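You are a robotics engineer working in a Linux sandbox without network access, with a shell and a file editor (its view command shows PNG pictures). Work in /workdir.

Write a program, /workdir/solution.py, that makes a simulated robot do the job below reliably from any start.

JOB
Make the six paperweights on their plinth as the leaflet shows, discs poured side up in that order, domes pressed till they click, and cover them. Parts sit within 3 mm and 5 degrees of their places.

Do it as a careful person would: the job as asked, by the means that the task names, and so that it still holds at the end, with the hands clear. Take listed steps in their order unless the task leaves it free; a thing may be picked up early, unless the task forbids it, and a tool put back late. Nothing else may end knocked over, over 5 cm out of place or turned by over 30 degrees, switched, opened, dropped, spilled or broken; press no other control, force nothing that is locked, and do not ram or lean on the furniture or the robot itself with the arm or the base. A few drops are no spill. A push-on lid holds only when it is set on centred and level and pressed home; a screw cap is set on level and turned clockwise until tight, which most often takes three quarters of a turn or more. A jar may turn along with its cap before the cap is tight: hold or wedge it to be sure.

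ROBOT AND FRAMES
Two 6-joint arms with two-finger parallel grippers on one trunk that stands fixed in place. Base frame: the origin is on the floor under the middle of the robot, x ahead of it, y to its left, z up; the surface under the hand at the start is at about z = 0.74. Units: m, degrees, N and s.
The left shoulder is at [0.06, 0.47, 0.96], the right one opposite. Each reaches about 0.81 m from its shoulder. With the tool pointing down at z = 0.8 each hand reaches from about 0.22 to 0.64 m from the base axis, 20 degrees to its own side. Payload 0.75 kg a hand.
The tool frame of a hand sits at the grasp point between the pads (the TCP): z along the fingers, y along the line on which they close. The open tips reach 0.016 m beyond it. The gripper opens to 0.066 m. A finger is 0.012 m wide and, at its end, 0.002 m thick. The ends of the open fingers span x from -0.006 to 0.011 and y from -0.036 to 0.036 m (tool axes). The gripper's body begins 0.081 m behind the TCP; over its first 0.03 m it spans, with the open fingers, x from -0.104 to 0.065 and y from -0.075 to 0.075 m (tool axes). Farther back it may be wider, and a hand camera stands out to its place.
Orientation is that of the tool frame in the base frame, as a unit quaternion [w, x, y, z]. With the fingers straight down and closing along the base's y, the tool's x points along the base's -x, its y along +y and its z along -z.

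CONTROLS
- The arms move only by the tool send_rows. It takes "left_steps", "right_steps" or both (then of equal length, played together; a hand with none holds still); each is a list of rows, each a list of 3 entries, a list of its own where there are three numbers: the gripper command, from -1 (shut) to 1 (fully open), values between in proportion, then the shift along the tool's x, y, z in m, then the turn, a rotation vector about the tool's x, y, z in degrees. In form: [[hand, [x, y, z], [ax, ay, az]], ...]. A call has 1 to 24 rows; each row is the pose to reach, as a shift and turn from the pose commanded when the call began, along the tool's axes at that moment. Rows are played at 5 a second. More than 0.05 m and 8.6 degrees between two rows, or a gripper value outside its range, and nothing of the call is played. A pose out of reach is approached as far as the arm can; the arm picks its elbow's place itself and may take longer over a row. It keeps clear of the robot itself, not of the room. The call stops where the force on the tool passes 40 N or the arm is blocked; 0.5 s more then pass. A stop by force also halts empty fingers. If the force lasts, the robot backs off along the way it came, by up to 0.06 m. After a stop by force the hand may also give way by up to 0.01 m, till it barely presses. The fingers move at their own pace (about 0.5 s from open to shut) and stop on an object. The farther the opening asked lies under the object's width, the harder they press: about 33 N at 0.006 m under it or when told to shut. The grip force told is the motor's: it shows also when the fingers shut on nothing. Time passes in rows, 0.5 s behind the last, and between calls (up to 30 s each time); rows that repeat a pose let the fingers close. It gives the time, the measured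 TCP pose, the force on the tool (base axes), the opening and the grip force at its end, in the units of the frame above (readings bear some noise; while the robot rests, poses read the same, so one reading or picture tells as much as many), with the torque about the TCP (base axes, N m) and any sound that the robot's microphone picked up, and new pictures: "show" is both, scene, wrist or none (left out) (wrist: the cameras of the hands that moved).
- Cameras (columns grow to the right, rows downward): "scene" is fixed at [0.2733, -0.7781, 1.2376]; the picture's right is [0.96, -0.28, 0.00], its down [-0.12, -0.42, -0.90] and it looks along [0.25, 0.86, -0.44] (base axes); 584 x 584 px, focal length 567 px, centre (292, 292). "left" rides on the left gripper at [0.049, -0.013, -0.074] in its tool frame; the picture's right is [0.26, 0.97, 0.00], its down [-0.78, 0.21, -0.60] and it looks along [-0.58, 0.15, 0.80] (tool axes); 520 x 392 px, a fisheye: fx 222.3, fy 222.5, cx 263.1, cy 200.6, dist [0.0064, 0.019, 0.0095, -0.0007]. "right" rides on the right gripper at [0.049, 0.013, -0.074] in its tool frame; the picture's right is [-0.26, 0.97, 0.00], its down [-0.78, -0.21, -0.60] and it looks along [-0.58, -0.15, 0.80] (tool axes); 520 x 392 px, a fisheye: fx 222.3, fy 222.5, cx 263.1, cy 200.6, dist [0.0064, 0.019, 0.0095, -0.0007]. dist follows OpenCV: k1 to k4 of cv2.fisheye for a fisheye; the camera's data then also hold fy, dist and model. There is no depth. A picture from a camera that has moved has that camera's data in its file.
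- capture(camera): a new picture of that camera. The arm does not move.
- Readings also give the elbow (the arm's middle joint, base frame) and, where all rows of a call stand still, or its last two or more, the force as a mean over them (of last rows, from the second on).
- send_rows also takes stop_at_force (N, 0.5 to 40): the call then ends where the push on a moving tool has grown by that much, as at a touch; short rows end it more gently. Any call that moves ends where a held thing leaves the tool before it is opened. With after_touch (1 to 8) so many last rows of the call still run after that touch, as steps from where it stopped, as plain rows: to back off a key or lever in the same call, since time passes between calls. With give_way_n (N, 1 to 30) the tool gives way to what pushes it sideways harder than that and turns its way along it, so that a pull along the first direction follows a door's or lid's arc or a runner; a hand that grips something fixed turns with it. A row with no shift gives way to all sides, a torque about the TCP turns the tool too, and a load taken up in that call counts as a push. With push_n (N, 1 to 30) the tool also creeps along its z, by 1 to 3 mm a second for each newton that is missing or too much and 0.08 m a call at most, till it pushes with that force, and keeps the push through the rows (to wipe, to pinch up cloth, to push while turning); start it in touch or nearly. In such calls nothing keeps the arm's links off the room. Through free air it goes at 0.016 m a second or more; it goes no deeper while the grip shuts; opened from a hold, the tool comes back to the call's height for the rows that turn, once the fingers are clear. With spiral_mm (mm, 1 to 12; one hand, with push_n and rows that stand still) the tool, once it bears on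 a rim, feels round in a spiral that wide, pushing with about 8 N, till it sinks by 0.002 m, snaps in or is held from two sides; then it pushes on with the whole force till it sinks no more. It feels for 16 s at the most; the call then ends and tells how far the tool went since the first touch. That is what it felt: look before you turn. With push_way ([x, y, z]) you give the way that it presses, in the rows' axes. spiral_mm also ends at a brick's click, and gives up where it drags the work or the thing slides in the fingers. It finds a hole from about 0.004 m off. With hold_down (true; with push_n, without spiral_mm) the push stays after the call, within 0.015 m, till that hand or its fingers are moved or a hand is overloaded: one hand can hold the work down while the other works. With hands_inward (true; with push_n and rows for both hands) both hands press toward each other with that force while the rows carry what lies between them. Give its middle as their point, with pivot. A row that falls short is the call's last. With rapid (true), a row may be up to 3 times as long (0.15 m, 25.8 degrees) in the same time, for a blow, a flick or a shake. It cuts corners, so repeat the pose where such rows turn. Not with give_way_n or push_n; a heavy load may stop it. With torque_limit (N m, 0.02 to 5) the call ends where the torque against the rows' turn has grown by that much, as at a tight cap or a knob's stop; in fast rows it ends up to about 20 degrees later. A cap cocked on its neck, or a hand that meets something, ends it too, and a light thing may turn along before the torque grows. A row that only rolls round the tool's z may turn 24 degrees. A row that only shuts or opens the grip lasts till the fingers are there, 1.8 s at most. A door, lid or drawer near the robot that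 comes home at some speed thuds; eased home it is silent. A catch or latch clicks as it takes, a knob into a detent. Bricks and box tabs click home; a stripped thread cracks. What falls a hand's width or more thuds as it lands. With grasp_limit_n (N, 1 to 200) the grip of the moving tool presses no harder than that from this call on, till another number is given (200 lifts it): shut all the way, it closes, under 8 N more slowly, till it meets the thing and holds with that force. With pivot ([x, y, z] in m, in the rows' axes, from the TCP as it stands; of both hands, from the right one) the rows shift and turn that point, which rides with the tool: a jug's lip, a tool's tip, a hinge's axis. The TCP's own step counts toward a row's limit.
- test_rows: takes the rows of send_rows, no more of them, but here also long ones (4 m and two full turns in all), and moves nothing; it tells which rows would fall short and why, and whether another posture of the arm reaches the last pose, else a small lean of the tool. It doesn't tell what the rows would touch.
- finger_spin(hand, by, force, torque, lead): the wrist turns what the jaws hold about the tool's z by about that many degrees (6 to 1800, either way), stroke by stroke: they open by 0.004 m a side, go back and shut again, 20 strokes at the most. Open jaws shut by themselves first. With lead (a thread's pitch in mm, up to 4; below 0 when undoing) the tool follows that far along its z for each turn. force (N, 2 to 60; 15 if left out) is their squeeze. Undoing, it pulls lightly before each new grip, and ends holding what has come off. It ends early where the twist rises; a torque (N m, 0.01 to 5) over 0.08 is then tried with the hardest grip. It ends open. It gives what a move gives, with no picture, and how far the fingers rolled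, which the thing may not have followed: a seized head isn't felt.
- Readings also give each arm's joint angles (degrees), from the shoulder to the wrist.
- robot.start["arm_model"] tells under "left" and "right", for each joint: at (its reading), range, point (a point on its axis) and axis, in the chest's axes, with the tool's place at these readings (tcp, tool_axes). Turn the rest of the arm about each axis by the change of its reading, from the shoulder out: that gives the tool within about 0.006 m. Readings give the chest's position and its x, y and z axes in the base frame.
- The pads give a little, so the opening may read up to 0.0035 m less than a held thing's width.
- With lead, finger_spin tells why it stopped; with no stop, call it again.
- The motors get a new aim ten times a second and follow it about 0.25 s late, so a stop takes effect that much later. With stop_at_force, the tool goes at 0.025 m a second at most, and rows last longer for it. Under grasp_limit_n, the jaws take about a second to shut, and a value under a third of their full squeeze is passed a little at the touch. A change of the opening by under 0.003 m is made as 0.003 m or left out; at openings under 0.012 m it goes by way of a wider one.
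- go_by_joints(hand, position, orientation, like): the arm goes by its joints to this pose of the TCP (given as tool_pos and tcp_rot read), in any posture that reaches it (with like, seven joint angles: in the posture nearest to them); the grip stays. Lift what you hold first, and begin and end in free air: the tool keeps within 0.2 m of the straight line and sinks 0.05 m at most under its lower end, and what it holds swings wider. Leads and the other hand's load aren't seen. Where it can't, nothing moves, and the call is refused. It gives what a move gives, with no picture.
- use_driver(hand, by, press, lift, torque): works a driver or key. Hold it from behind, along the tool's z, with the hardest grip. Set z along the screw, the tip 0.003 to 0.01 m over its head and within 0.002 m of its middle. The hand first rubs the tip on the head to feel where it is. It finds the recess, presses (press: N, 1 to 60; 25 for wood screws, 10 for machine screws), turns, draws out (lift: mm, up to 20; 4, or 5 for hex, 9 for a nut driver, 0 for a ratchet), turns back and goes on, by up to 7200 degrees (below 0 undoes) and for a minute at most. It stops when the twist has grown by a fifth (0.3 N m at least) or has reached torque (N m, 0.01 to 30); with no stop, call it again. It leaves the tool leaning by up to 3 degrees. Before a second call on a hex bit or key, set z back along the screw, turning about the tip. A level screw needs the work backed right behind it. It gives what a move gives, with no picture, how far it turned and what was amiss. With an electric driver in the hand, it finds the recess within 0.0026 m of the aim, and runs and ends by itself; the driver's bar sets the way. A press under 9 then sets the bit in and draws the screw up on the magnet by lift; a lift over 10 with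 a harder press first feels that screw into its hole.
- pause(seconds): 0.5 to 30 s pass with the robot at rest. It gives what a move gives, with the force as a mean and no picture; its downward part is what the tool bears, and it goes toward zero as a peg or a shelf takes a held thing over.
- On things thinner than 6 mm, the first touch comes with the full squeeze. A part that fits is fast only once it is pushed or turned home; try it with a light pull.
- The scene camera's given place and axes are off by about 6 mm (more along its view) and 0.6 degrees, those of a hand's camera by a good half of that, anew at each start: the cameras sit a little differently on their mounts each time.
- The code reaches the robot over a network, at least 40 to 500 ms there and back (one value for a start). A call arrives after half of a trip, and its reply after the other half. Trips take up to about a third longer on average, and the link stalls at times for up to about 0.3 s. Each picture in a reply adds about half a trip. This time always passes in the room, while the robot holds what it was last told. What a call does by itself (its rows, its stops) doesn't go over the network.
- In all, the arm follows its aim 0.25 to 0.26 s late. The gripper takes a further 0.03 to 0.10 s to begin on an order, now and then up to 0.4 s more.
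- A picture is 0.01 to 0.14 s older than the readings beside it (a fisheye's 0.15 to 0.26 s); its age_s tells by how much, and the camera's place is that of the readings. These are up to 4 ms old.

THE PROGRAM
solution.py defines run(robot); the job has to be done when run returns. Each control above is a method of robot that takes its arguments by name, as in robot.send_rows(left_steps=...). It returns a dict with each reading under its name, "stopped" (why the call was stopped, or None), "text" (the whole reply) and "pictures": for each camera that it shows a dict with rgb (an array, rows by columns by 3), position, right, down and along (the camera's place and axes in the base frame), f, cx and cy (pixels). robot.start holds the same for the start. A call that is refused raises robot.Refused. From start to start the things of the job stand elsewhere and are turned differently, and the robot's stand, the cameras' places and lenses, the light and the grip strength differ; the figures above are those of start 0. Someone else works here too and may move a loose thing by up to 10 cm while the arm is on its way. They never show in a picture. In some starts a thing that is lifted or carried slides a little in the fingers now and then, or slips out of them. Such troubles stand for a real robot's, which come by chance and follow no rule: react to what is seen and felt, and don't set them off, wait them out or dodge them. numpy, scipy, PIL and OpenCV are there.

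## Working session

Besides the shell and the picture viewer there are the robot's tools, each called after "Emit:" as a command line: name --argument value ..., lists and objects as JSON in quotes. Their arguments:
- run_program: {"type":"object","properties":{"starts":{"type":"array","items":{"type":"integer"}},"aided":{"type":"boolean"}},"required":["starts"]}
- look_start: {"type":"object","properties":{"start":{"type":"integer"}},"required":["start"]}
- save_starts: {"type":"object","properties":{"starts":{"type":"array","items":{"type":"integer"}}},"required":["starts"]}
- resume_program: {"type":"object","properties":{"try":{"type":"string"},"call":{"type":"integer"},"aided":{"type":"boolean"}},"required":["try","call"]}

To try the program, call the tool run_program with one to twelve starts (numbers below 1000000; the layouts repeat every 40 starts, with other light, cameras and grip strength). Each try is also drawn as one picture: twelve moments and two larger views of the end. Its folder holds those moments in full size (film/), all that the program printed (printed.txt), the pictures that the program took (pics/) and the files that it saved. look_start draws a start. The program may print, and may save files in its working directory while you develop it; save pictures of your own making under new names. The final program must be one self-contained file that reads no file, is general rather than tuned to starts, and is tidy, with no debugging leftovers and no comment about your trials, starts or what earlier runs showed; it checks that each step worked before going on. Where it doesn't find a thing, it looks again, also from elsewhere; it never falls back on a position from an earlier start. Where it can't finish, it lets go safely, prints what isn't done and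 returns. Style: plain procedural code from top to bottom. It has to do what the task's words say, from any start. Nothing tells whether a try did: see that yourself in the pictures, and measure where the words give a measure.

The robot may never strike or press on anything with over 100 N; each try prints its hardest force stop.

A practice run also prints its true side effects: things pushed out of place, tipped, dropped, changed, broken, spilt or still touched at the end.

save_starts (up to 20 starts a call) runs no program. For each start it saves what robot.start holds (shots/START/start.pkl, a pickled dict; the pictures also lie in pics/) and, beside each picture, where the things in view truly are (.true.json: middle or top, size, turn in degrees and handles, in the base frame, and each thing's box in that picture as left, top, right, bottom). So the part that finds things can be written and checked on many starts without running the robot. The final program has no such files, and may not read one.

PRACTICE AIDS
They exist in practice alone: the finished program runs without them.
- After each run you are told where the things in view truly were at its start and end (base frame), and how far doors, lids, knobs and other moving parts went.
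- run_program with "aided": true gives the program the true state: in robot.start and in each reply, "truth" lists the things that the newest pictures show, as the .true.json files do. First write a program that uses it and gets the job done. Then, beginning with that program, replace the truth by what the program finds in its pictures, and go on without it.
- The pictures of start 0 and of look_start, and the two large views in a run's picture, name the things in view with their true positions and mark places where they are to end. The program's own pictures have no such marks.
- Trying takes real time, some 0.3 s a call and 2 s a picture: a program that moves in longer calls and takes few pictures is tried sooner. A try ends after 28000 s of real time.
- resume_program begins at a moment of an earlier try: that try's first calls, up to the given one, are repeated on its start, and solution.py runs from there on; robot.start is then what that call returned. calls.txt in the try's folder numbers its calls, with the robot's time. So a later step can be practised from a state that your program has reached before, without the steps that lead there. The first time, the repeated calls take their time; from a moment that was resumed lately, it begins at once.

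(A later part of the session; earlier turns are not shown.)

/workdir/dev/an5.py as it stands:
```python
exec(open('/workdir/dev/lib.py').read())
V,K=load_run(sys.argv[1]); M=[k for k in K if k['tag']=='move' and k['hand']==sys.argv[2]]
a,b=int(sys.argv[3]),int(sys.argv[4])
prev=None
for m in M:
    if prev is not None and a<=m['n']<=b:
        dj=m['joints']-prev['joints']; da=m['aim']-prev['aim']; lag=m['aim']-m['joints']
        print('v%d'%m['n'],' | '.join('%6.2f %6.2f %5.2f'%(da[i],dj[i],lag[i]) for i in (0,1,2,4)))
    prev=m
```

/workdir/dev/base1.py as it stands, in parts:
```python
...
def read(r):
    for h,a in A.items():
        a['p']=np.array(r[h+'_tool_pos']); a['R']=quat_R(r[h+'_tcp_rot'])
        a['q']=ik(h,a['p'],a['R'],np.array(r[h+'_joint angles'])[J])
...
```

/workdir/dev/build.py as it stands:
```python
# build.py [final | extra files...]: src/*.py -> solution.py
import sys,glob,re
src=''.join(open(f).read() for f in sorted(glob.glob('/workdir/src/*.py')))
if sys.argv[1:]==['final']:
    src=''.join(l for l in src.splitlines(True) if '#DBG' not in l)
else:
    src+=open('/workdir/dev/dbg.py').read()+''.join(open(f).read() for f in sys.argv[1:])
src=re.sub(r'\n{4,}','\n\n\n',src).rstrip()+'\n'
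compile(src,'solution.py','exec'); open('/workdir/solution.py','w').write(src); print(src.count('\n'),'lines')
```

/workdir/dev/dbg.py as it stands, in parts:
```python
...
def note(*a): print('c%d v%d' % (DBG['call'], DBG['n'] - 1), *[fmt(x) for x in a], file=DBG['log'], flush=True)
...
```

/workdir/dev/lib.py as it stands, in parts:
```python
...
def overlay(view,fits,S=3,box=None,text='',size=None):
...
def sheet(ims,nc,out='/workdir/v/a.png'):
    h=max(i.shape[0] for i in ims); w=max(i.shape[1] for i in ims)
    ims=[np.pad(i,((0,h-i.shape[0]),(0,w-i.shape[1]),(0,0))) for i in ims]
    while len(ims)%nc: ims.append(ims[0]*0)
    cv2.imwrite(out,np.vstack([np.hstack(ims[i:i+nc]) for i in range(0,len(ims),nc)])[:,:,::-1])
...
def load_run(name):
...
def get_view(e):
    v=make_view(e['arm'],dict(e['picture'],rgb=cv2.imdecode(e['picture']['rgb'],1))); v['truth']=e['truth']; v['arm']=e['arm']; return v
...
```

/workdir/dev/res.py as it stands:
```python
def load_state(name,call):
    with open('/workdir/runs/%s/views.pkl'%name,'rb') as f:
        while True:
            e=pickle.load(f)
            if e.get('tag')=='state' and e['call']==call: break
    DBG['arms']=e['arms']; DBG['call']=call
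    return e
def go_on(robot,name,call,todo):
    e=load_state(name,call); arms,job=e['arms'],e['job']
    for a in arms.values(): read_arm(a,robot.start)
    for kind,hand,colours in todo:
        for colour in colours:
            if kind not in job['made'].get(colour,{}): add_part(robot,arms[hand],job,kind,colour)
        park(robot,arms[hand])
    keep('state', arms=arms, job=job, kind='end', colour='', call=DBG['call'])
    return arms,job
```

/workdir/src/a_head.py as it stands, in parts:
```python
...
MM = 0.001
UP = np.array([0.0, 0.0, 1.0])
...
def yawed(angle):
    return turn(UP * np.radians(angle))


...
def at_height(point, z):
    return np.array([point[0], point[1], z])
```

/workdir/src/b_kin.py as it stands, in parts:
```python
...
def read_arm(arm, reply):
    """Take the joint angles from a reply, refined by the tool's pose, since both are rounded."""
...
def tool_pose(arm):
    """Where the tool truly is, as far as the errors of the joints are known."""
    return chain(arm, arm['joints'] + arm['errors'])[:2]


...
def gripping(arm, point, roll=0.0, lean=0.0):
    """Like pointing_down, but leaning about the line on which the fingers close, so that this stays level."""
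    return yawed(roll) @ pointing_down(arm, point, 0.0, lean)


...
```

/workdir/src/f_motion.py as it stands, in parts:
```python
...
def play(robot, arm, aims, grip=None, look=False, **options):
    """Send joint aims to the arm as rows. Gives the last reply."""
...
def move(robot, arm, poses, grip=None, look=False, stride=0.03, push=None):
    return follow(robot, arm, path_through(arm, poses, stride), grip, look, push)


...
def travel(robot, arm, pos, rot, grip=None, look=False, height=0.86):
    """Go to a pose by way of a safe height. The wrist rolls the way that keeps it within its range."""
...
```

```bash
cd /workdir && echo "waist | shoulder | elbow | wrist pitch : d_aim d_joint lag"; python3 dev/an5.py 013_start3 left 2 16; echo; python3 dev/an5.py 013_start3 left 51 68; echo; python3 dev/an5.py 013_start3 right 135 147; grep REPLY runs/013_start3/log.txt | head -3 | cut -c1-600
```

```text
waist | shoulder | elbow | wrist pitch : d_aim d_joint lag
v2  -0.63  -0.64 -0.02 |   0.48   0.45  0.34 |   1.64   1.50  0.48 |  -2.70  -2.58 -0.46
v2   0.88   0.66  0.21 |   0.80   0.87  0.27 |   0.00   0.07  0.41 |  -0.47  -0.78 -0.15
v3   0.00   0.03  0.17 |   0.55   0.43  0.39 |   0.00  -0.63  1.04 |  -0.51   0.20 -0.86
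v4  -0.63  -0.33 -0.14 |  -2.67  -0.34 -1.94 |   0.00   0.32  0.72 |   2.08   1.65 -0.44
v4   0.68   0.39  0.15 |   0.17  -0.04 -1.73 |   0.00  -0.27  0.99 |  -1.71  -1.40 -0.74
v5  -0.64  -0.37 -0.12 |  -0.61  -0.79 -1.55 |   0.00   0.73  0.27 |   1.52   0.82 -0.04
v5   0.69   0.42  0.15 |   2.10   0.73 -0.18 |   0.00  -0.53  0.79 |  -1.57  -0.64 -0.97
v6  -0.68  -0.46 -0.07 |  -2.27  -0.33 -2.11 |   0.00  -0.35  1.14 |   1.29   0.87 -0.56
v6   0.68   0.43  0.18 |   2.32   0.01  0.20 |   0.00   0.94  0.20 |  -0.81  -1.37  0.00
v7   0.00  -0.03  0.20 |   0.61   0.50  0.31 |   0.00  -0.48  0.68 |  -1.49  -0.09 -1.40
v8  -0.70  -0.50 -0.00 |  -2.72  -0.41 -2.01 |   0.00  -0.09  0.77 |   1.85   0.81 -0.36
v8   0.70   0.48  0.21 |   2.14  -0.03  0.16 |   0.00   0.35  0.43 |  -0.69  -0.74 -0.31
v9  -0.66  -0.41 -0.04 |  -2.50  -0.63 -1.71 |   0.00  -0.19  0.61 |   0.62   0.44 -0.13
v9   0.70   0.44  0.23 |   2.50   0.90 -0.12 |   0.00   0.11  0.51 |   0.00   0.46 -0.58
v10  -0.68  -0.35 -0.11 |  -2.49  -0.78 -1.83 |   0.00  -0.50  1.00 |   0.36   0.64 -0.86
v10   0.65   0.33  0.21 |   2.62   0.64  0.15 |   0.00   0.29  0.71 |  -0.57  -0.72 -0.71
v11   0.00   0.03  0.18 |   0.68   0.72  0.11 |   0.00  -0.62  1.33 |  -0.87  -0.26 -1.33
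v12  -0.65  -0.45 -0.03 |  -2.70  -0.64 -1.95 |   0.00   0.21  1.12 |   1.79   0.95 -0.49
v12   0.70   0.51  0.16 |   2.08   0.20 -0.07 |   0.00   0.31  0.81 |  -1.14  -0.49 -1.14
v13  -0.71  -0.39 -0.16 |  -2.55  -0.92 -1.70 |   0.00   0.57  0.24 |   0.74  -0.61  0.21
v13   0.68   0.33  0.19 |   2.15   0.50 -0.05 |   0.00  -0.39  0.64 |  -1.56  -1.11 -0.25
v14  -0.67  -0.42 -0.07 |  -2.11  -0.58 -1.57 |   0.00   0.43  0.21 |   1.39   1.12  0.02
v14   0.68   0.35  0.26 |   2.24   0.42  0.25 |   0.00  -0.04  0.25 |  -1.02  -0.96 -0.03
v15  -0.66  -0.34 -0.06 |  -2.26  -0.61 -1.40 |   0.00   0.23  0.02 |   0.98   0.64  0.30
v15   0.66   0.41  0.19 |   2.32   0.38  0.55 |   0.00   0.40 -0.38 |  -0.92  -1.10  0.49
v16  -0.67  -0.25 -0.24 |  -2.33   0.01 -1.79 |   0.00  -0.43  0.06 |   0.70   1.17  0.03
v16   0.65   0.11  0.29 |   2.24   0.26  0.20 |   0.00  -0.03  0.09 |  -0.67  -0.45 -0.20
v16 -39.22 -39.14  0.22 | -16.35 -16.35  0.20 |  34.28  33.90  0.47 | -17.49 -17.20 -0.49
v16   0.32   0.35  0.19 |   1.48   1.43  0.25 |   0.00   0.06  0.41 |  -1.22  -1.53 -0.18
v16   0.00   0.01  0.18 |  -5.33  -3.89 -1.19 |  -1.27  -0.31 -0.55 |   4.74   4.39  0.17
v16   0.00   0.09  0.10 |  -3.41  -3.15 -1.45 |  -1.45  -1.83 -0.16 |   5.13   5.17  0.13
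v16  -1.61  -1.45 -0.06 |  -4.11  -4.48 -1.08 | -12.72 -11.76 -1.12 |  12.63  12.14  0.61

v51  -1.22  -1.08 -0.15 |   1.52   1.72  0.60 |   1.28   1.16  0.21 |  -2.89  -2.84 -0.01
v51   0.97   0.74  0.07 |   0.92   0.88  0.64 |   0.00   0.21  0.00 |  -0.86  -1.27  0.39
v52  -0.78  -0.61 -0.11 |  -2.68  -0.89 -1.15 |   0.00   0.03 -0.02 |   1.26   1.41  0.24
v52   0.79   0.52  0.16 |   2.55   0.83  0.57 |   0.00  -0.03  0.01 |  -1.49  -0.83 -0.42
v53  -0.68  -0.47 -0.05 |  -2.59  -1.00 -1.03 |   0.00   0.00  0.01 |   1.08   0.62  0.04
v53   0.73   0.51  0.18 |   2.65   1.41  0.21 |   0.00  -0.29  0.30 |  -1.18  -0.69 -0.46
v54   0.00   0.02  0.16 |   0.70   0.06  0.85 |   0.00  -0.08  0.38 |  -0.46  -0.42 -0.50
v55  -0.73  -0.39 -0.18 |  -3.03  -1.05 -1.13 |   0.00   0.07  0.31 |   1.86   0.78  0.59
v55   0.69   0.29  0.22 |   2.49   0.80  0.55 |   0.00   0.19  0.12 |  -0.94  -0.40  0.05
v56   0.00   0.06  0.16 |   0.74   0.13  1.16 |   0.00  -0.01  0.13 |  -0.97  -0.10 -0.82
v57  -0.71  -0.29 -0.26 |  -3.14  -0.91 -1.06 |   0.00   0.01  0.12 |   1.50   0.58  0.11
v57   0.66   0.24  0.16 |   2.38   0.76  0.55 |   0.00   0.08  0.04 |  -1.08  -0.87 -0.10
v58   0.00   0.01  0.15 |   0.78   0.16  1.17 |   0.00  -0.08  0.12 |  -0.70  -0.30 -0.51
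v59  -0.75  -0.40 -0.21 |  -3.10  -1.12 -0.81 |   0.00   0.17 -0.05 |   1.78   0.66  0.62
v59   0.74   0.23  0.30 |   2.46   1.05  0.61 |   0.00  -0.12  0.07 |  -1.07  -0.24 -0.22
v60  -0.64  -0.10 -0.24 |  -2.78  -1.05 -1.12 |   0.00   0.00  0.07 |   1.53   1.10  0.21
v60   0.68   0.27  0.16 |   2.49   0.99  0.38 |   0.00  -0.02  0.08 |  -1.31  -0.81 -0.28
v61  -0.74  -0.53 -0.05 |  -2.66  -1.05 -1.23 |   0.00  -0.02  0.10 |   1.02   0.70  0.03
v61   0.78   0.56  0.16 |   2.59   0.86  0.50 |   0.00   0.21 -0.11 |  -1.24  -1.19 -0.03
v62   0.00   0.02  0.15 |   0.76   0.23  1.02 |   0.00  -0.08 -0.03 |  -0.80  -0.51 -0.32
v63  -0.75  -0.39 -0.21 |  -3.08  -0.92 -1.14 |   0.00  -0.02 -0.00 |   1.92   1.41  0.20
v63   0.70   0.33  0.16 |   2.45   0.81  0.49 |   0.00  -0.00 -0.00 |  -1.18  -0.72 -0.26
v64   0.00  -0.00  0.16 |   0.71   0.19  1.02 |   0.00  -0.09  0.09 |  -0.55  -0.28 -0.53
v65  -0.74  -0.52 -0.06 |  -3.10  -1.03 -1.05 |   0.00   0.02  0.08 |   1.79   0.80  0.46
v65   0.80   0.55  0.19 |   2.47   0.93  0.48 |   0.00   0.10 -0.02 |  -0.94  -0.42 -0.06
v66  -0.75  -0.48 -0.08 |  -2.79  -1.11 -1.20 |   0.00  -0.04  0.02 |   1.00   0.81  0.13
v66   0.75   0.53  0.14 |   2.56   0.98  0.38 |   0.00   0.04 -0.02 |  -1.24  -0.99 -0.12
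v67   0.00   0.00  0.14 |   0.76   0.16  0.97 |   0.00  -0.04  0.02 |  -0.61  -0.62 -0.11
v68  -0.72  -0.48 -0.10 |  -3.08  -1.04 -1.07 |   0.00   0.00  0.02 |   1.86   1.40  0.36
v68   0.68   0.29  0.29 |   2.51   0.91  0.52 |   0.00  -0.00  0.02 |  -1.17  -0.62 -0.20
v68 -33.33 -33.16  0.12 |   7.94   8.38  0.08 | -13.95 -14.80  0.87 |   6.62   6.92 -0.50
v68   0.38   0.48  0.02 |   1.36   0.80  0.65 |   0.00   0.80  0.07 |  -0.66  -1.38  0.22
v68   0.00   0.02  0.00 |  -5.50  -3.60 -1.25 |  -0.71   0.02 -0.66 |   4.47   4.10  0.59
v68   0.00  -0.05  0.05 |  -3.38  -3.25 -1.38 |  -0.74  -0.84 -0.56 |   4.58   4.86  0.31
v68  -1.74  -1.62 -0.06 |  -4.38  -4.64 -1.12 | -14.01 -13.97 -0.59 |  12.98  13.22  0.06

v135   0.32   0.10  0.14 |   0.72   0.78 -0.11 |   0.47  -0.04  0.85 |  -1.55  -1.11 -1.11
v135  -0.50  -0.16 -0.21 |   0.81   0.57  0.12 |   0.00   0.46  0.39 |  -0.50  -1.28 -0.33
v136   0.67   0.50 -0.04 |  -2.53  -0.63 -1.77 |   0.00   0.29  0.10 |   0.82   0.79 -0.30
v136  -0.66  -0.52 -0.17 |   2.17   0.55 -0.14 |   0.00  -0.43  0.53 |  -1.43  -0.99 -0.73
v137   0.71   0.51  0.03 |  -2.25  -0.79 -1.61 |   0.00   0.23  0.30 |   1.40   0.48  0.18
v137  -0.68  -0.46 -0.19 |   2.40   0.65  0.15 |   0.00   0.11  0.18 |  -0.97  -0.65 -0.14
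v138   0.72   0.71 -0.17 |  -2.39  -0.47 -1.77 |   0.00  -0.09  0.27 |   0.88   1.08 -0.33
v138  -0.73  -0.70 -0.21 |   2.33   0.65 -0.09 |   0.00  -0.15  0.42 |  -1.12  -0.65 -0.80
v139   0.69   0.58 -0.10 |  -2.33  -0.67 -1.74 |   0.00   0.03  0.39 |   1.01   0.55 -0.34
v139  -0.77  -0.58 -0.29 |   2.40   0.24  0.41 |   0.00   0.31  0.08 |  -1.03  -1.18 -0.19
v140   0.68   0.52 -0.13 |  -2.29  -0.44 -1.44 |   0.00  -0.00  0.09 |   1.08   0.77  0.12
v140  -0.70  -0.51 -0.32 |   2.40   0.96  0.01 |   0.00  -0.15  0.24 |  -0.93  -0.44 -0.38
v141   0.68   0.45 -0.09 |  -2.44  -0.48 -1.95 |   0.00  -0.55  0.79 |   1.02   1.53 -0.89
v141  -0.66  -0.55 -0.20 |   2.48   0.30  0.24 |   0.00   0.78  0.01 |  -0.98  -1.50 -0.37
v142   0.76   0.67 -0.10 |  -2.64  -0.54 -1.86 |   0.00  -0.50  0.51 |   0.56   0.61 -0.42
v142  -0.74  -0.60 -0.24 |   2.51   0.28  0.36 |   0.00   0.42  0.09 |  -0.46  -0.82 -0.07
v143   0.73   0.45  0.04 |  -2.33  -0.35 -1.62 |   0.00   0.18 -0.09 |   0.53   0.51 -0.05
v143  -0.70  -0.42 -0.23 |   2.20   0.59 -0.02 |   0.00  -0.26  0.18 |  -1.14  -0.45 -0.74
v144   0.00  -0.13 -0.10 |   0.49   0.19  0.28 |   0.00  -0.02  0.20 |  -0.18  -0.64 -0.28
v145   0.69   0.54  0.04 |  -2.67  -0.72 -1.66 |   0.00   0.15  0.05 |   1.38   1.06  0.04
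v145  -0.63  -0.44 -0.15 |   2.22   0.50  0.05 |   0.00  -0.26  0.31 |  -0.99  -0.68 -0.27
v146   0.67   0.49  0.03 |  -2.23  -0.13 -2.05 |   0.00  -0.29  0.60 |   1.31   1.53 -0.49
v146  -0.68  -0.44 -0.20 |   2.23   0.24 -0.06 |   0.00   0.08  0.52 |  -0.97  -1.01 -0.45
v147   0.64   0.57 -0.13 |  -2.36  -0.76 -1.66 |   0.00   0.13  0.40 |   1.06   0.90 -0.29
v147  -0.74  -0.72 -0.15 |   2.45   0.72  0.06 |   0.00   0.01  0.39 |  -1.24  -1.21 -0.33
c198 v73 REPLY stopped in row 5 (left hand): the held thing left the tool; the commanded pose is now the measured one (stopped in row 5 (left hand): the held thing left the tool; the commanded pose is now the measured one) (-6.1 3.9 0.7)
```

```bash
cd /workdir
cat > dev/exp13.py <<'E'
def run(robot):
    e=load_state('012_start3',43); arm=e['arms']['left']; read_arm(arm,robot.start)
    for r,lean in ((0.595,14),(0.5,10)):
        p=at_height(arm['base'],0.84)+yawed(-60)@[r,0,0]
        travel(robot,arm,p+0.02*UP,gripping(arm,p,0,lean)); move(robot,arm,[(p,gripping(arm,p,0,lean))],stride=0.008)
        B=yawed(-60); note('POSE',r,lean,arm['joints'])
        def seq(tag,steps,rows=1):
            out=[]
            for st in steps:
                p0=tool_pose(arm)[0]; j0=arm['joints'].copy()
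                aims=[]; a=arm['aim'].copy()
                for s in (st if isinstance(st,list) else [st]):
                    a=a+s; aims.append(a)
                play(robot,arm,aims)
                note(tag,'dj',arm['joints']-j0,'dp',(tool_pose(arm)[0]-p0)@B/MM,'lag',(arm['aim']-arm['joints'])[[0,1,2,4]])
        E=np.eye(6); Z=np.zeros(6)
        seq('w-pre',[0.6*E[0]]); seq('waist',[0.04*E[0]]*8)
        seq('waist-rep',[[-1*E[0],Z,Z,1*E[0],Z]]*5)
        seq('p-pre',[-1*E[4]]); seq('pitch',[-0.08*E[4]]*10)
        seq('pitch-rep',[[2*E[4],Z,Z,-2*E[4],Z]]*5)
        seq('s-pre',[0.5*E[1]]); seq('shoulder',[0.12*E[1]]*10)
        seq('shoulder-rep',[[-2.5*E[1],Z,Z,2.5*E[1],Z]]*4)
        seq('still',[Z]*2)
E
python3 dev/build.py dev/res.py dev/exp13.py
```

```text
1169 lines
```

Emit:
resume_program --try "012_start3" --call 43

```text
start 3: the program ran to its end; ended at 252 s after 98 calls; force stops 0; side effects: none; picture: runs/014_start3/film.png
truly, at the start (base frame, m): slate plinth middle [0.592, -0.038, 0.752], turned -76.0 degrees; metal setting middle [0.517, 0.219, 0.758], turned 16.0 degrees; teal poured disc middle [0.54, -0.357, 0.759], turned -90.0 degrees; metal setting middle [0.553, 0.152, 0.758], turned -90.0 degrees; orange poured disc middle [0.598, -0.357, 0.759], turned -90.0 degrees; metal setting middle [0.604, 0.218, 0.758], turned 24.0 degrees; purple poured disc middle [0.54, -0.233, 0.759], turned -90.0 degrees; metal setting middle [0.625, 0.152, 0.758], turned -90.0 degrees; yellow poured disc middle [0.598, -0.295, 0.759], turned -90.0 degrees; metal setting middle [0.697, 0.224, 0.758], turned -90.0 degrees; blue poured disc middle [0.598, -0.233, 0.759], turned -90.0 degrees; metal setting middle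 [0.697, 0.152, 0.758], turned -90.0 degrees; pink poured disc middle [0.54, -0.295, 0.759], turned -90.0 degrees; clear cover middle [0.723, -0.295, 0.784], turned -90.0 degrees; glass dome middle [0.52, 0.394, 0.758], turned -5.0 degrees; glass dome middle [0.519, 0.306, 0.76], turned -139.0 degrees
truly, at the end (base frame, m): slate plinth middle [0.322, -0.014, 0.752], turned -88.0 degrees; metal setting middle [0.517, 0.219, 0.758], turned 16.0 degrees; teal poured disc middle [0.54, -0.357, 0.759], turned -90.0 degrees; metal setting middle [0.553, 0.152, 0.758], turned -90.0 degrees; orange poured disc middle [0.598, -0.357, 0.759], turned -90.0 degrees; metal setting middle [0.604, 0.218, 0.758], turned 24.0 degrees; purple poured disc middle [0.54, -0.233, 0.759], turned -90.0 degrees; metal setting middle [0.625, 0.152, 0.758], turned -90.0 degrees; yellow poured disc middle [0.598, -0.295, 0.759], turned -90.0 degrees; metal setting middle [0.697, 0.224, 0.758], turned -90.0 degrees; blue poured disc middle [0.598, -0.233, 0.759], turned -90.0 degrees; metal setting middle [0.697, 0.152, 0.758], turned -90.0 degrees; pink poured disc middle [0.54, -0.295, 0.759], turned -90.0 degrees; clear cover middle [0.723, -0.295, 0.784], turned -90.0 degrees; glass dome middle [0.52, 0.394, 0.758], turned -5.0 degrees; glass dome middle [0.519, 0.306, 0.76], turned -139.0 degrees
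```

```bash
cd /workdir && grep -v miss $(ls -d runs/* | tail -1)/log.txt | cut -d' ' -f3-
```

```text
POSE 0.595 14 [60.0 47.8 58.3 4.89 58.7 2.67]
w-pre dj [0.41 0.11 0.71 0.02 -1.02 0.05] dp [-0.32 -4.31 -4.46] lag [0.07 0.05 0.42 -0.14]
waist dj [0.04 0.00 0.07 -0.00 -0.01 -0.02] dp [-0.29 -0.41 -0.39] lag [0.07 0.05 0.35 -0.13]
waist dj [-0.00 0.01 0.02 -0.00 0.01 -0.00] dp [-0.17 0.01 -0.28] lag [0.11 0.03 0.33 -0.13]
waist dj [0.00 -0.02 0.10 0.00 -0.09 -0.00] dp [-0.13 -0.05 -0.23] lag [0.15 0.06 0.23 -0.04]
waist dj [0.03 0.01 0.01 0.01 -0.00 0.01] dp [-0.09 -0.36 -0.19] lag [0.16 0.05 0.22 -0.04]
waist dj [-0.00 -0.01 0.02 -0.00 0.02 -0.00] dp [-0.15 0.01 -0.01] lag [0.20 0.06 0.19 -0.06]
waist dj [0.04 0.02 0.01 -0.01 -0.08 -0.04] dp [0.16 -0.33 -0.20] lag [0.20 0.04 0.18 0.02]
waist dj [0.05 -0.00 0.06 0.02 -0.02 0.03] dp [-0.24 -0.63 -0.30] lag [0.19 0.05 0.12 0.04]
waist dj [0.00 0.00 0.01 0.00 0.01 0.00] dp [-0.10 -0.03 -0.10] lag [0.22 0.05 0.11 0.03]
waist-rep dj [0.20 -0.02 -0.21 0.27 0.39 -0.23] dp [-0.25 -2.88 1.14] lag [0.02 0.07 0.32 -0.36]
waist-rep dj [-0.19 0.05 -0.04 0.01 -0.11 -0.08] dp [0.49 1.96 -0.16] lag [0.21 0.02 0.36 -0.25]
waist-rep dj [0.24 0.01 0.01 -0.32 0.08 0.11] dp [-0.34 -1.56 -0.19] lag [-0.03 0.01 0.35 -0.33]
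waist-rep dj [0.03 0.11 -0.16 0.02 -0.24 0.32] dp [1.33 -0.38 -0.07] lag [-0.06 -0.10 0.51 -0.09]
waist-rep dj [-0.09 0.02 -0.00 0.23 0.07 -0.31] dp [-0.24 0.22 -0.20] lag [0.03 -0.12 0.51 -0.16]
p-pre dj [-0.02 0.00 0.06 -0.02 -0.62 -0.01] dp [1.83 0.26 0.16] lag [0.05 -0.12 0.46 -0.54]
pitch dj [0.00 0.01 -0.01 0.00 -0.01 0.00] dp [0.06 -0.05 0.01] lag [0.04 -0.12 0.47 -0.61]
pitch dj [-0.00 0.02 -0.05 -0.00 0.03 0.00] dp [0.09 0.00 0.01] lag [0.04 -0.15 0.52 -0.72]
pitch dj [-0.00 0.01 -0.01 -0.00 -0.01 -0.00] dp [0.09 0.03 0.01] lag [0.05 -0.16 0.53 -0.79]
pitch dj [0.01 -0.01 -0.01 -0.01 -0.02 0.00] dp [0.11 -0.04 0.11] lag [0.04 -0.15 0.54 -0.85]
pitch dj [0.01 0.06 -0.03 -0.01 -0.39 -0.02] dp [1.34 -0.06 -0.08] lag [0.03 -0.21 0.57 -0.54]
pitch dj [0.00 -0.03 0.24 0.05 -0.40 0.02] dp [0.25 -0.20 -0.67] lag [0.03 -0.18 0.33 -0.22]
pitch dj [-0.00 -0.01 0.01 -0.02 0.10 0.02] dp [-0.40 0.07 -0.09] lag [0.03 -0.17 0.32 -0.40]
pitch dj [-0.00 -0.01 -0.00 0.00 0.00 0.00] dp [0.01 0.00 0.09] lag [0.03 -0.16 0.32 -0.49]
pitch dj [-0.02 -0.02 -0.29 0.03 0.32 -0.02] dp [0.39 0.16 1.56] lag [0.05 -0.14 0.61 -0.89]
pitch dj [0.01 0.07 -0.16 -0.28 -0.44 -0.02] dp [2.11 0.68 0.60] lag [0.04 -0.21 0.76 -0.53]
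pitch-rep dj [-0.00 0.00 -0.02 0.06 0.18 0.12] dp [-0.50 -0.17 -0.08] lag [0.04 -0.22 0.78 -0.71]
pitch-rep dj [0.01 -0.01 0.15 0.16 -0.15 -0.09] dp [-0.24 -0.61 -0.67] lag [0.03 -0.21 0.63 -0.56]
pitch-rep dj [-0.00 0.02 0.01 -0.00 -0.01 -0.00] dp [-0.08 0.04 -0.27] lag [0.03 -0.23 0.62 -0.55]
pitch-rep dj [-0.01 -0.01 0.09 -0.08 0.09 0.01] dp [-0.71 0.41 -0.47] lag [0.05 -0.21 0.53 -0.64]
pitch-rep dj [-0.01 0.01 0.32 0.03 0.31 -0.10] dp [-2.66 0.05 -2.22] lag [0.06 -0.22 0.21 -0.95]
s-pre dj [0.03 0.01 -0.04 0.00 -0.82 0.03] dp [2.96 -0.34 0.91] lag [0.03 0.27 0.26 -0.13]
shoulder dj [-0.01 0.07 0.01 -0.00 -0.00 -0.00] dp [-0.18 0.13 -0.80] lag [0.04 0.32 0.25 -0.13]
shoulder dj [-0.00 0.03 0.02 0.01 -0.19 -0.00] dp [0.51 0.02 -0.20] lag [0.04 0.41 0.23 0.06]
shoulder dj [0.01 0.13 0.01 -0.03 0.01 0.00] dp [-0.41 0.00 -1.46] lag [0.03 0.40 0.22 0.05]
shoulder dj [0.00 0.03 0.06 0.00 -0.02 -0.00] dp [-0.32 -0.03 -0.63] lag [0.03 0.50 0.16 0.07]
shoulder dj [-0.01 0.06 0.03 0.00 0.04 -0.00] dp [-0.39 0.06 -0.78] lag [0.04 0.56 0.13 0.04]
shoulder dj [-0.01 0.20 0.01 0.03 0.01 -0.00] dp [-0.56 -0.03 -2.17] lag [0.04 0.48 0.11 0.03]
shoulder dj [0.01 0.26 -0.02 -0.01 0.19 -0.01] dp [-1.16 -0.12 -2.77] lag [0.03 0.34 0.14 -0.16]
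shoulder dj [-0.01 0.17 -0.01 -0.03 -0.05 -0.00] dp [-0.21 0.18 -1.68] lag [0.04 0.29 0.15 -0.12]
shoulder dj [0.00 0.05 0.02 0.02 -0.04 -0.00] dp [-0.07 -0.05 -0.58] lag [0.04 0.36 0.13 -0.07]
shoulder dj [0.00 0.13 -0.01 -0.01 0.15 -0.00] dp [-0.81 0.03 -1.40] lag [0.03 0.35 0.13 -0.23]
shoulder-rep dj [0.01 -0.24 -0.20 0.01 0.02 0.01] dp [1.52 -0.12 3.59] lag [0.03 0.59 0.33 -0.25]
shoulder-rep dj [0.01 0.09 0.31 -0.01 0.12 0.00] dp [-2.19 -0.10 -2.76] lag [0.01 0.50 0.02 -0.37]
shoulder-rep dj [-0.04 -0.28 0.37 0.32 -0.35 -0.20] dp [-0.01 -0.52 1.06] lag [0.05 0.78 -0.34 -0.02]
shoulder-rep dj [0.01 0.12 -0.07 -0.35 0.15 0.48] dp [-0.43 0.87 -0.93] lag [0.04 0.67 -0.27 -0.17]
still dj [0.00 0.02 0.00 -0.00 -0.01 -0.00] dp [-0.02 -0.00 -0.18] lag [0.04 0.65 -0.27 -0.16]
still dj [0.00 0.03 -0.03 0.00 -0.00 0.00] dp [0.10 -0.05 -0.15] lag [0.03 0.61 -0.24 -0.16]
POSE 0.5 10 [60.1 31.4 87.8 4.79 49.2 2.69]
w-pre dj [0.31 0.06 0.05 0.00 -0.24 0.20] dp [0.40 -2.73 -0.62] lag [0.05 0.54 0.46 -0.14]
waist dj [0.03 0.03 0.10 0.00 -0.10 0.11] dp [-0.37 -0.24 -0.77] lag [0.06 0.51 0.36 -0.05]
waist dj [0.00 0.03 0.02 0.00 -0.01 0.00] dp [-0.13 -0.03 -0.35] lag [0.10 0.48 0.34 -0.04]
waist dj [0.02 -0.02 0.08 -0.00 -0.01 -0.28] dp [-0.40 -0.20 -0.21] lag [0.12 0.50 0.27 -0.03]
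waist dj [0.14 -0.01 0.04 0.01 0.01 -0.04] dp [-0.25 -1.25 -0.09] lag [0.01 0.51 0.23 -0.04]
waist dj [0.00 0.02 0.01 0.00 0.03 0.02] dp [-0.19 -0.01 -0.21] lag [0.05 0.49 0.22 -0.07]
waist dj [0.01 0.01 0.01 0.00 -0.00 0.00] dp [-0.04 -0.08 -0.09] lag [0.08 0.49 0.21 -0.07]
waist dj [0.00 0.03 -0.00 0.00 0.01 0.00] dp [-0.07 -0.03 -0.26] lag [0.12 0.45 0.22 -0.07]
waist dj [0.19 0.03 -0.02 -0.00 -0.03 0.11] dp [0.14 -1.67 -0.15] lag [-0.03 0.42 0.24 -0.05]
waist-rep dj [-0.20 0.00 0.03 0.28 0.33 -0.13] dp [-1.29 1.03 -0.34] lag [0.17 0.42 0.21 -0.38]
waist-rep dj [0.13 0.02 -0.02 0.04 -0.22 -0.07] dp [0.80 -1.23 0.01] lag [0.04 0.39 0.23 -0.16]
waist-rep dj [0.02 -0.01 0.03 -0.03 0.22 0.08] dp [-0.89 -0.11 -0.19] lag [0.02 0.40 0.20 -0.37]
waist-rep dj [-0.12 0.18 -0.42 -0.07 0.21 -0.09] dp [1.48 1.22 0.47] lag [0.14 0.23 0.63 -0.58]
waist-rep dj [0.14 0.03 0.08 -0.04 -0.34 0.18] dp [0.62 -1.17 -0.45] lag [-0.00 0.20 0.55 -0.24]
p-pre dj [0.01 -0.02 0.02 0.01 -1.08 0.00] dp [3.66 -0.18 0.76] lag [-0.01 0.22 0.53 -0.16]
pitch dj [0.00 0.02 0.00 -0.00 -0.01 -0.00] dp [-0.02 -0.00 -0.17] lag [-0.01 0.20 0.53 -0.23]
pitch dj [-0.00 0.00 0.01 -0.00 0.00 -0.00] dp [-0.07 0.04 -0.09] lag [-0.01 0.19 0.52 -0.31]
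pitch dj [0.00 0.00 0.00 0.00 0.00 0.00] dp [0.00 0.00 0.00] lag [-0.01 0.19 0.52 -0.39]
pitch dj [0.00 0.01 0.01 0.02 0.02 -0.00] dp [-0.15 -0.04 -0.12] lag [-0.01 0.19 0.51 -0.49]
pitch dj [0.01 0.01 -0.01 0.00 -0.32 0.03] dp [1.12 -0.08 0.19] lag [-0.02 0.18 0.52 -0.25]
pitch dj [0.00 0.00 0.01 0.00 0.00 0.00] dp [-0.11 -0.03 -0.09] lag [-0.02 0.18 0.51 -0.34]
pitch dj [-0.00 0.03 -0.02 0.00 0.00 -0.00] dp [0.04 -0.00 -0.16] lag [-0.02 0.15 0.53 -0.42]
pitch dj [0.00 0.00 0.00 0.00 0.00 0.00] dp [0.00 0.00 0.00] lag [-0.02 0.15 0.53 -0.50]
pitch dj [0.00 0.00 0.00 0.00 0.00 0.00] dp [0.00 0.00 0.00] lag [-0.02 0.15 0.53 -0.58]
pitch dj [0.00 0.01 -0.01 -0.01 -0.18 0.00] dp [0.67 0.02 0.07] lag [-0.02 0.14 0.54 -0.48]
pitch-rep dj [-0.02 0.01 0.01 -0.22 0.28 -0.03] dp [-1.03 0.75 -0.30] lag [-0.00 0.13 0.53 -0.76]
pitch-rep dj [0.02 0.05 0.18 0.20 -0.61 -0.30] dp [0.90 -0.69 -0.92] lag [-0.02 0.08 0.35 -0.15]
pitch-rep dj [-0.01 -0.02 0.03 -0.01 0.20 0.10] dp [-0.81 0.09 -0.09] lag [-0.02 0.10 0.32 -0.36]
pitch-rep dj [-0.01 0.02 -0.20 -0.05 0.68 0.21] dp [-1.12 0.19 0.40] lag [-0.01 0.08 0.53 -1.03]
pitch-rep dj [0.02 0.02 -0.10 -0.05 -0.19 0.18] dp [1.23 -0.05 0.48] lag [-0.03 0.06 0.63 -0.84]
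s-pre dj [-0.01 0.37 0.01 0.02 -0.28 0.01] dp [0.08 0.02 -3.11] lag [-0.02 0.19 0.62 -0.56]
shoulder dj [0.01 0.07 -0.02 -0.00 0.10 0.00] dp [-0.34 -0.12 -0.52] lag [-0.04 0.24 0.64 -0.66]
shoulder dj [-0.01 0.02 -0.01 0.01 -0.32 -0.02] dp [1.11 0.06 0.10] lag [-0.03 0.35 0.65 -0.35]
shoulder dj [0.00 0.04 0.05 -0.02 -0.18 -0.00] dp [0.20 0.01 -0.48] lag [-0.03 0.43 0.60 -0.17]
shoulder dj [0.02 0.03 0.07 0.02 -0.20 0.05] dp [0.21 -0.21 -0.48] lag [-0.05 0.52 0.53 0.03]
shoulder dj [-0.00 0.17 0.26 -0.00 0.29 -0.03] dp [-2.97 0.06 -3.02] lag [-0.05 0.47 0.28 -0.26]
shoulder dj [0.01 0.11 -0.03 -0.01 -0.11 0.00] dp [0.34 -0.06 -0.68] lag [-0.06 0.48 0.31 -0.16]
shoulder dj [-0.01 0.10 0.07 -0.01 -0.07 -0.00] dp [-0.39 0.09 -1.20] lag [-0.05 0.50 0.24 -0.08]
shoulder dj [0.03 0.12 -0.02 -0.01 -0.04 0.01] dp [-0.00 -0.20 -0.93] lag [-0.07 0.50 0.27 -0.04]
shoulder dj [-0.00 0.02 -0.01 0.01 0.01 -0.00] dp [-0.06 -0.01 -0.19] lag [-0.07 0.59 0.27 -0.05]
shoulder dj [0.00 0.01 0.01 0.00 -0.00 0.00] dp [-0.12 -0.03 -0.18] lag [-0.08 0.70 0.26 -0.05]
shoulder-rep dj [-0.01 0.32 -0.34 0.02 0.42 -0.00] dp [-0.11 0.07 -1.34] lag [-0.06 0.38 0.59 -0.47]
shoulder-rep dj [0.01 -0.14 0.35 -0.02 -0.53 -0.00] dp [-0.00 -0.01 -0.23] lag [-0.07 0.52 0.25 0.06]
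shoulder-rep dj [0.00 -0.22 0.12 0.00 0.09 0.00] dp [-0.54 -0.03 1.27] lag [-0.07 0.74 0.13 -0.03]
shoulder-rep dj [0.02 0.29 0.01 -0.02 0.42 -0.00] dp [-2.20 -0.12 -2.82] lag [-0.10 0.45 0.11 -0.45]
still dj [-0.00 0.03 -0.03 -0.00 0.00 -0.00] dp [0.15 0.03 -0.07] lag [-0.09 0.42 0.15 -0.45]
still dj [0.00 -0.00 -0.01 0.00 -0.00 0.00] dp [0.07 -0.04 0.09] lag [-0.10 0.43 0.16 -0.45]
```

```bash
cd /workdir
grep -n "^c23[2-9]\|^c24[0-2]" runs/013_start3/log.txt | cut -c1-220; python3 - <<'E'
exec(open('/workdir/dev/lib.py').read())
V,K=load_run('013_start3')
sheet([overlay(get_view(V[n]),[],1.5,None,n) for n in (69,71,74,91)],2)
E
```

```text
436:c232 v89    miss [-0.03 -0.50 -0.02 0.08 -0.04 -0.22] [1.79 0.10 4.27]
437:c232 v90    held 0.541 185 [4.31 0.23 20.8] tilt [0.77 0.66 -0.21]
438:c232 v90    plinth 0.614 172 [-0.19 0.08 -0.17] tilt 0.334
439:c232 v90 gap setting yellow [1.97 -0.11 2.71]
440:c233 v90    miss [-0.10 0.19 0.00 -0.11 0.10 0.40] [-0.89 1.03 -1.74]
441:c234 v90    miss [-0.08 0.22 -0.01 0.12 0.25 -0.06] [-1.40 0.41 -2.03]
442:c235 v90    miss [-0.32 -0.75 0.09 1.73 -0.11 -1.40] [2.28 -0.28 6.72]
443:c236 v90    miss [-0.08 -1.79 -0.07 0.07 -0.50 0.28] [7.72 0.78 17.3]
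444:c238 v90    miss [-0.37 1.22 0.37 0.13 0.21 -0.92] [-6.42 2.99 -13.1]
445:c238 v90 SETBACK the setting does not go in
446:c240 v90    miss [-0.05 0.42 0.52 -0.27 0.09 -0.31] [-4.58 1.03 -6.62]
447:c240 v90 ===== setting yellow
448:c241 v90    miss [0.16 -0.15 0.77 0.01 -0.09 -1.06] [-2.85 -1.54 -2.98]
449:c241 v91 survey setting ((setting [489.7 239.2 734.3] 0.431) (setting [696.3 173.3 743.2] 0.501) (setting [695.0 246.1 742.6] 0.444) (setting [681.8 313.7 743.0] 0.398))
450:c242 v91    miss [0.34 0.26 -0.30 -0.02 -0.10 -0.91] [1.39 -2.89 -0.88]
451:c242 v92 hover setting 0.591 192 [0.15 1.20 3.66] [489.9 240.4 738.0] tilt 0.7 (-1.65e-15 4.0)
```

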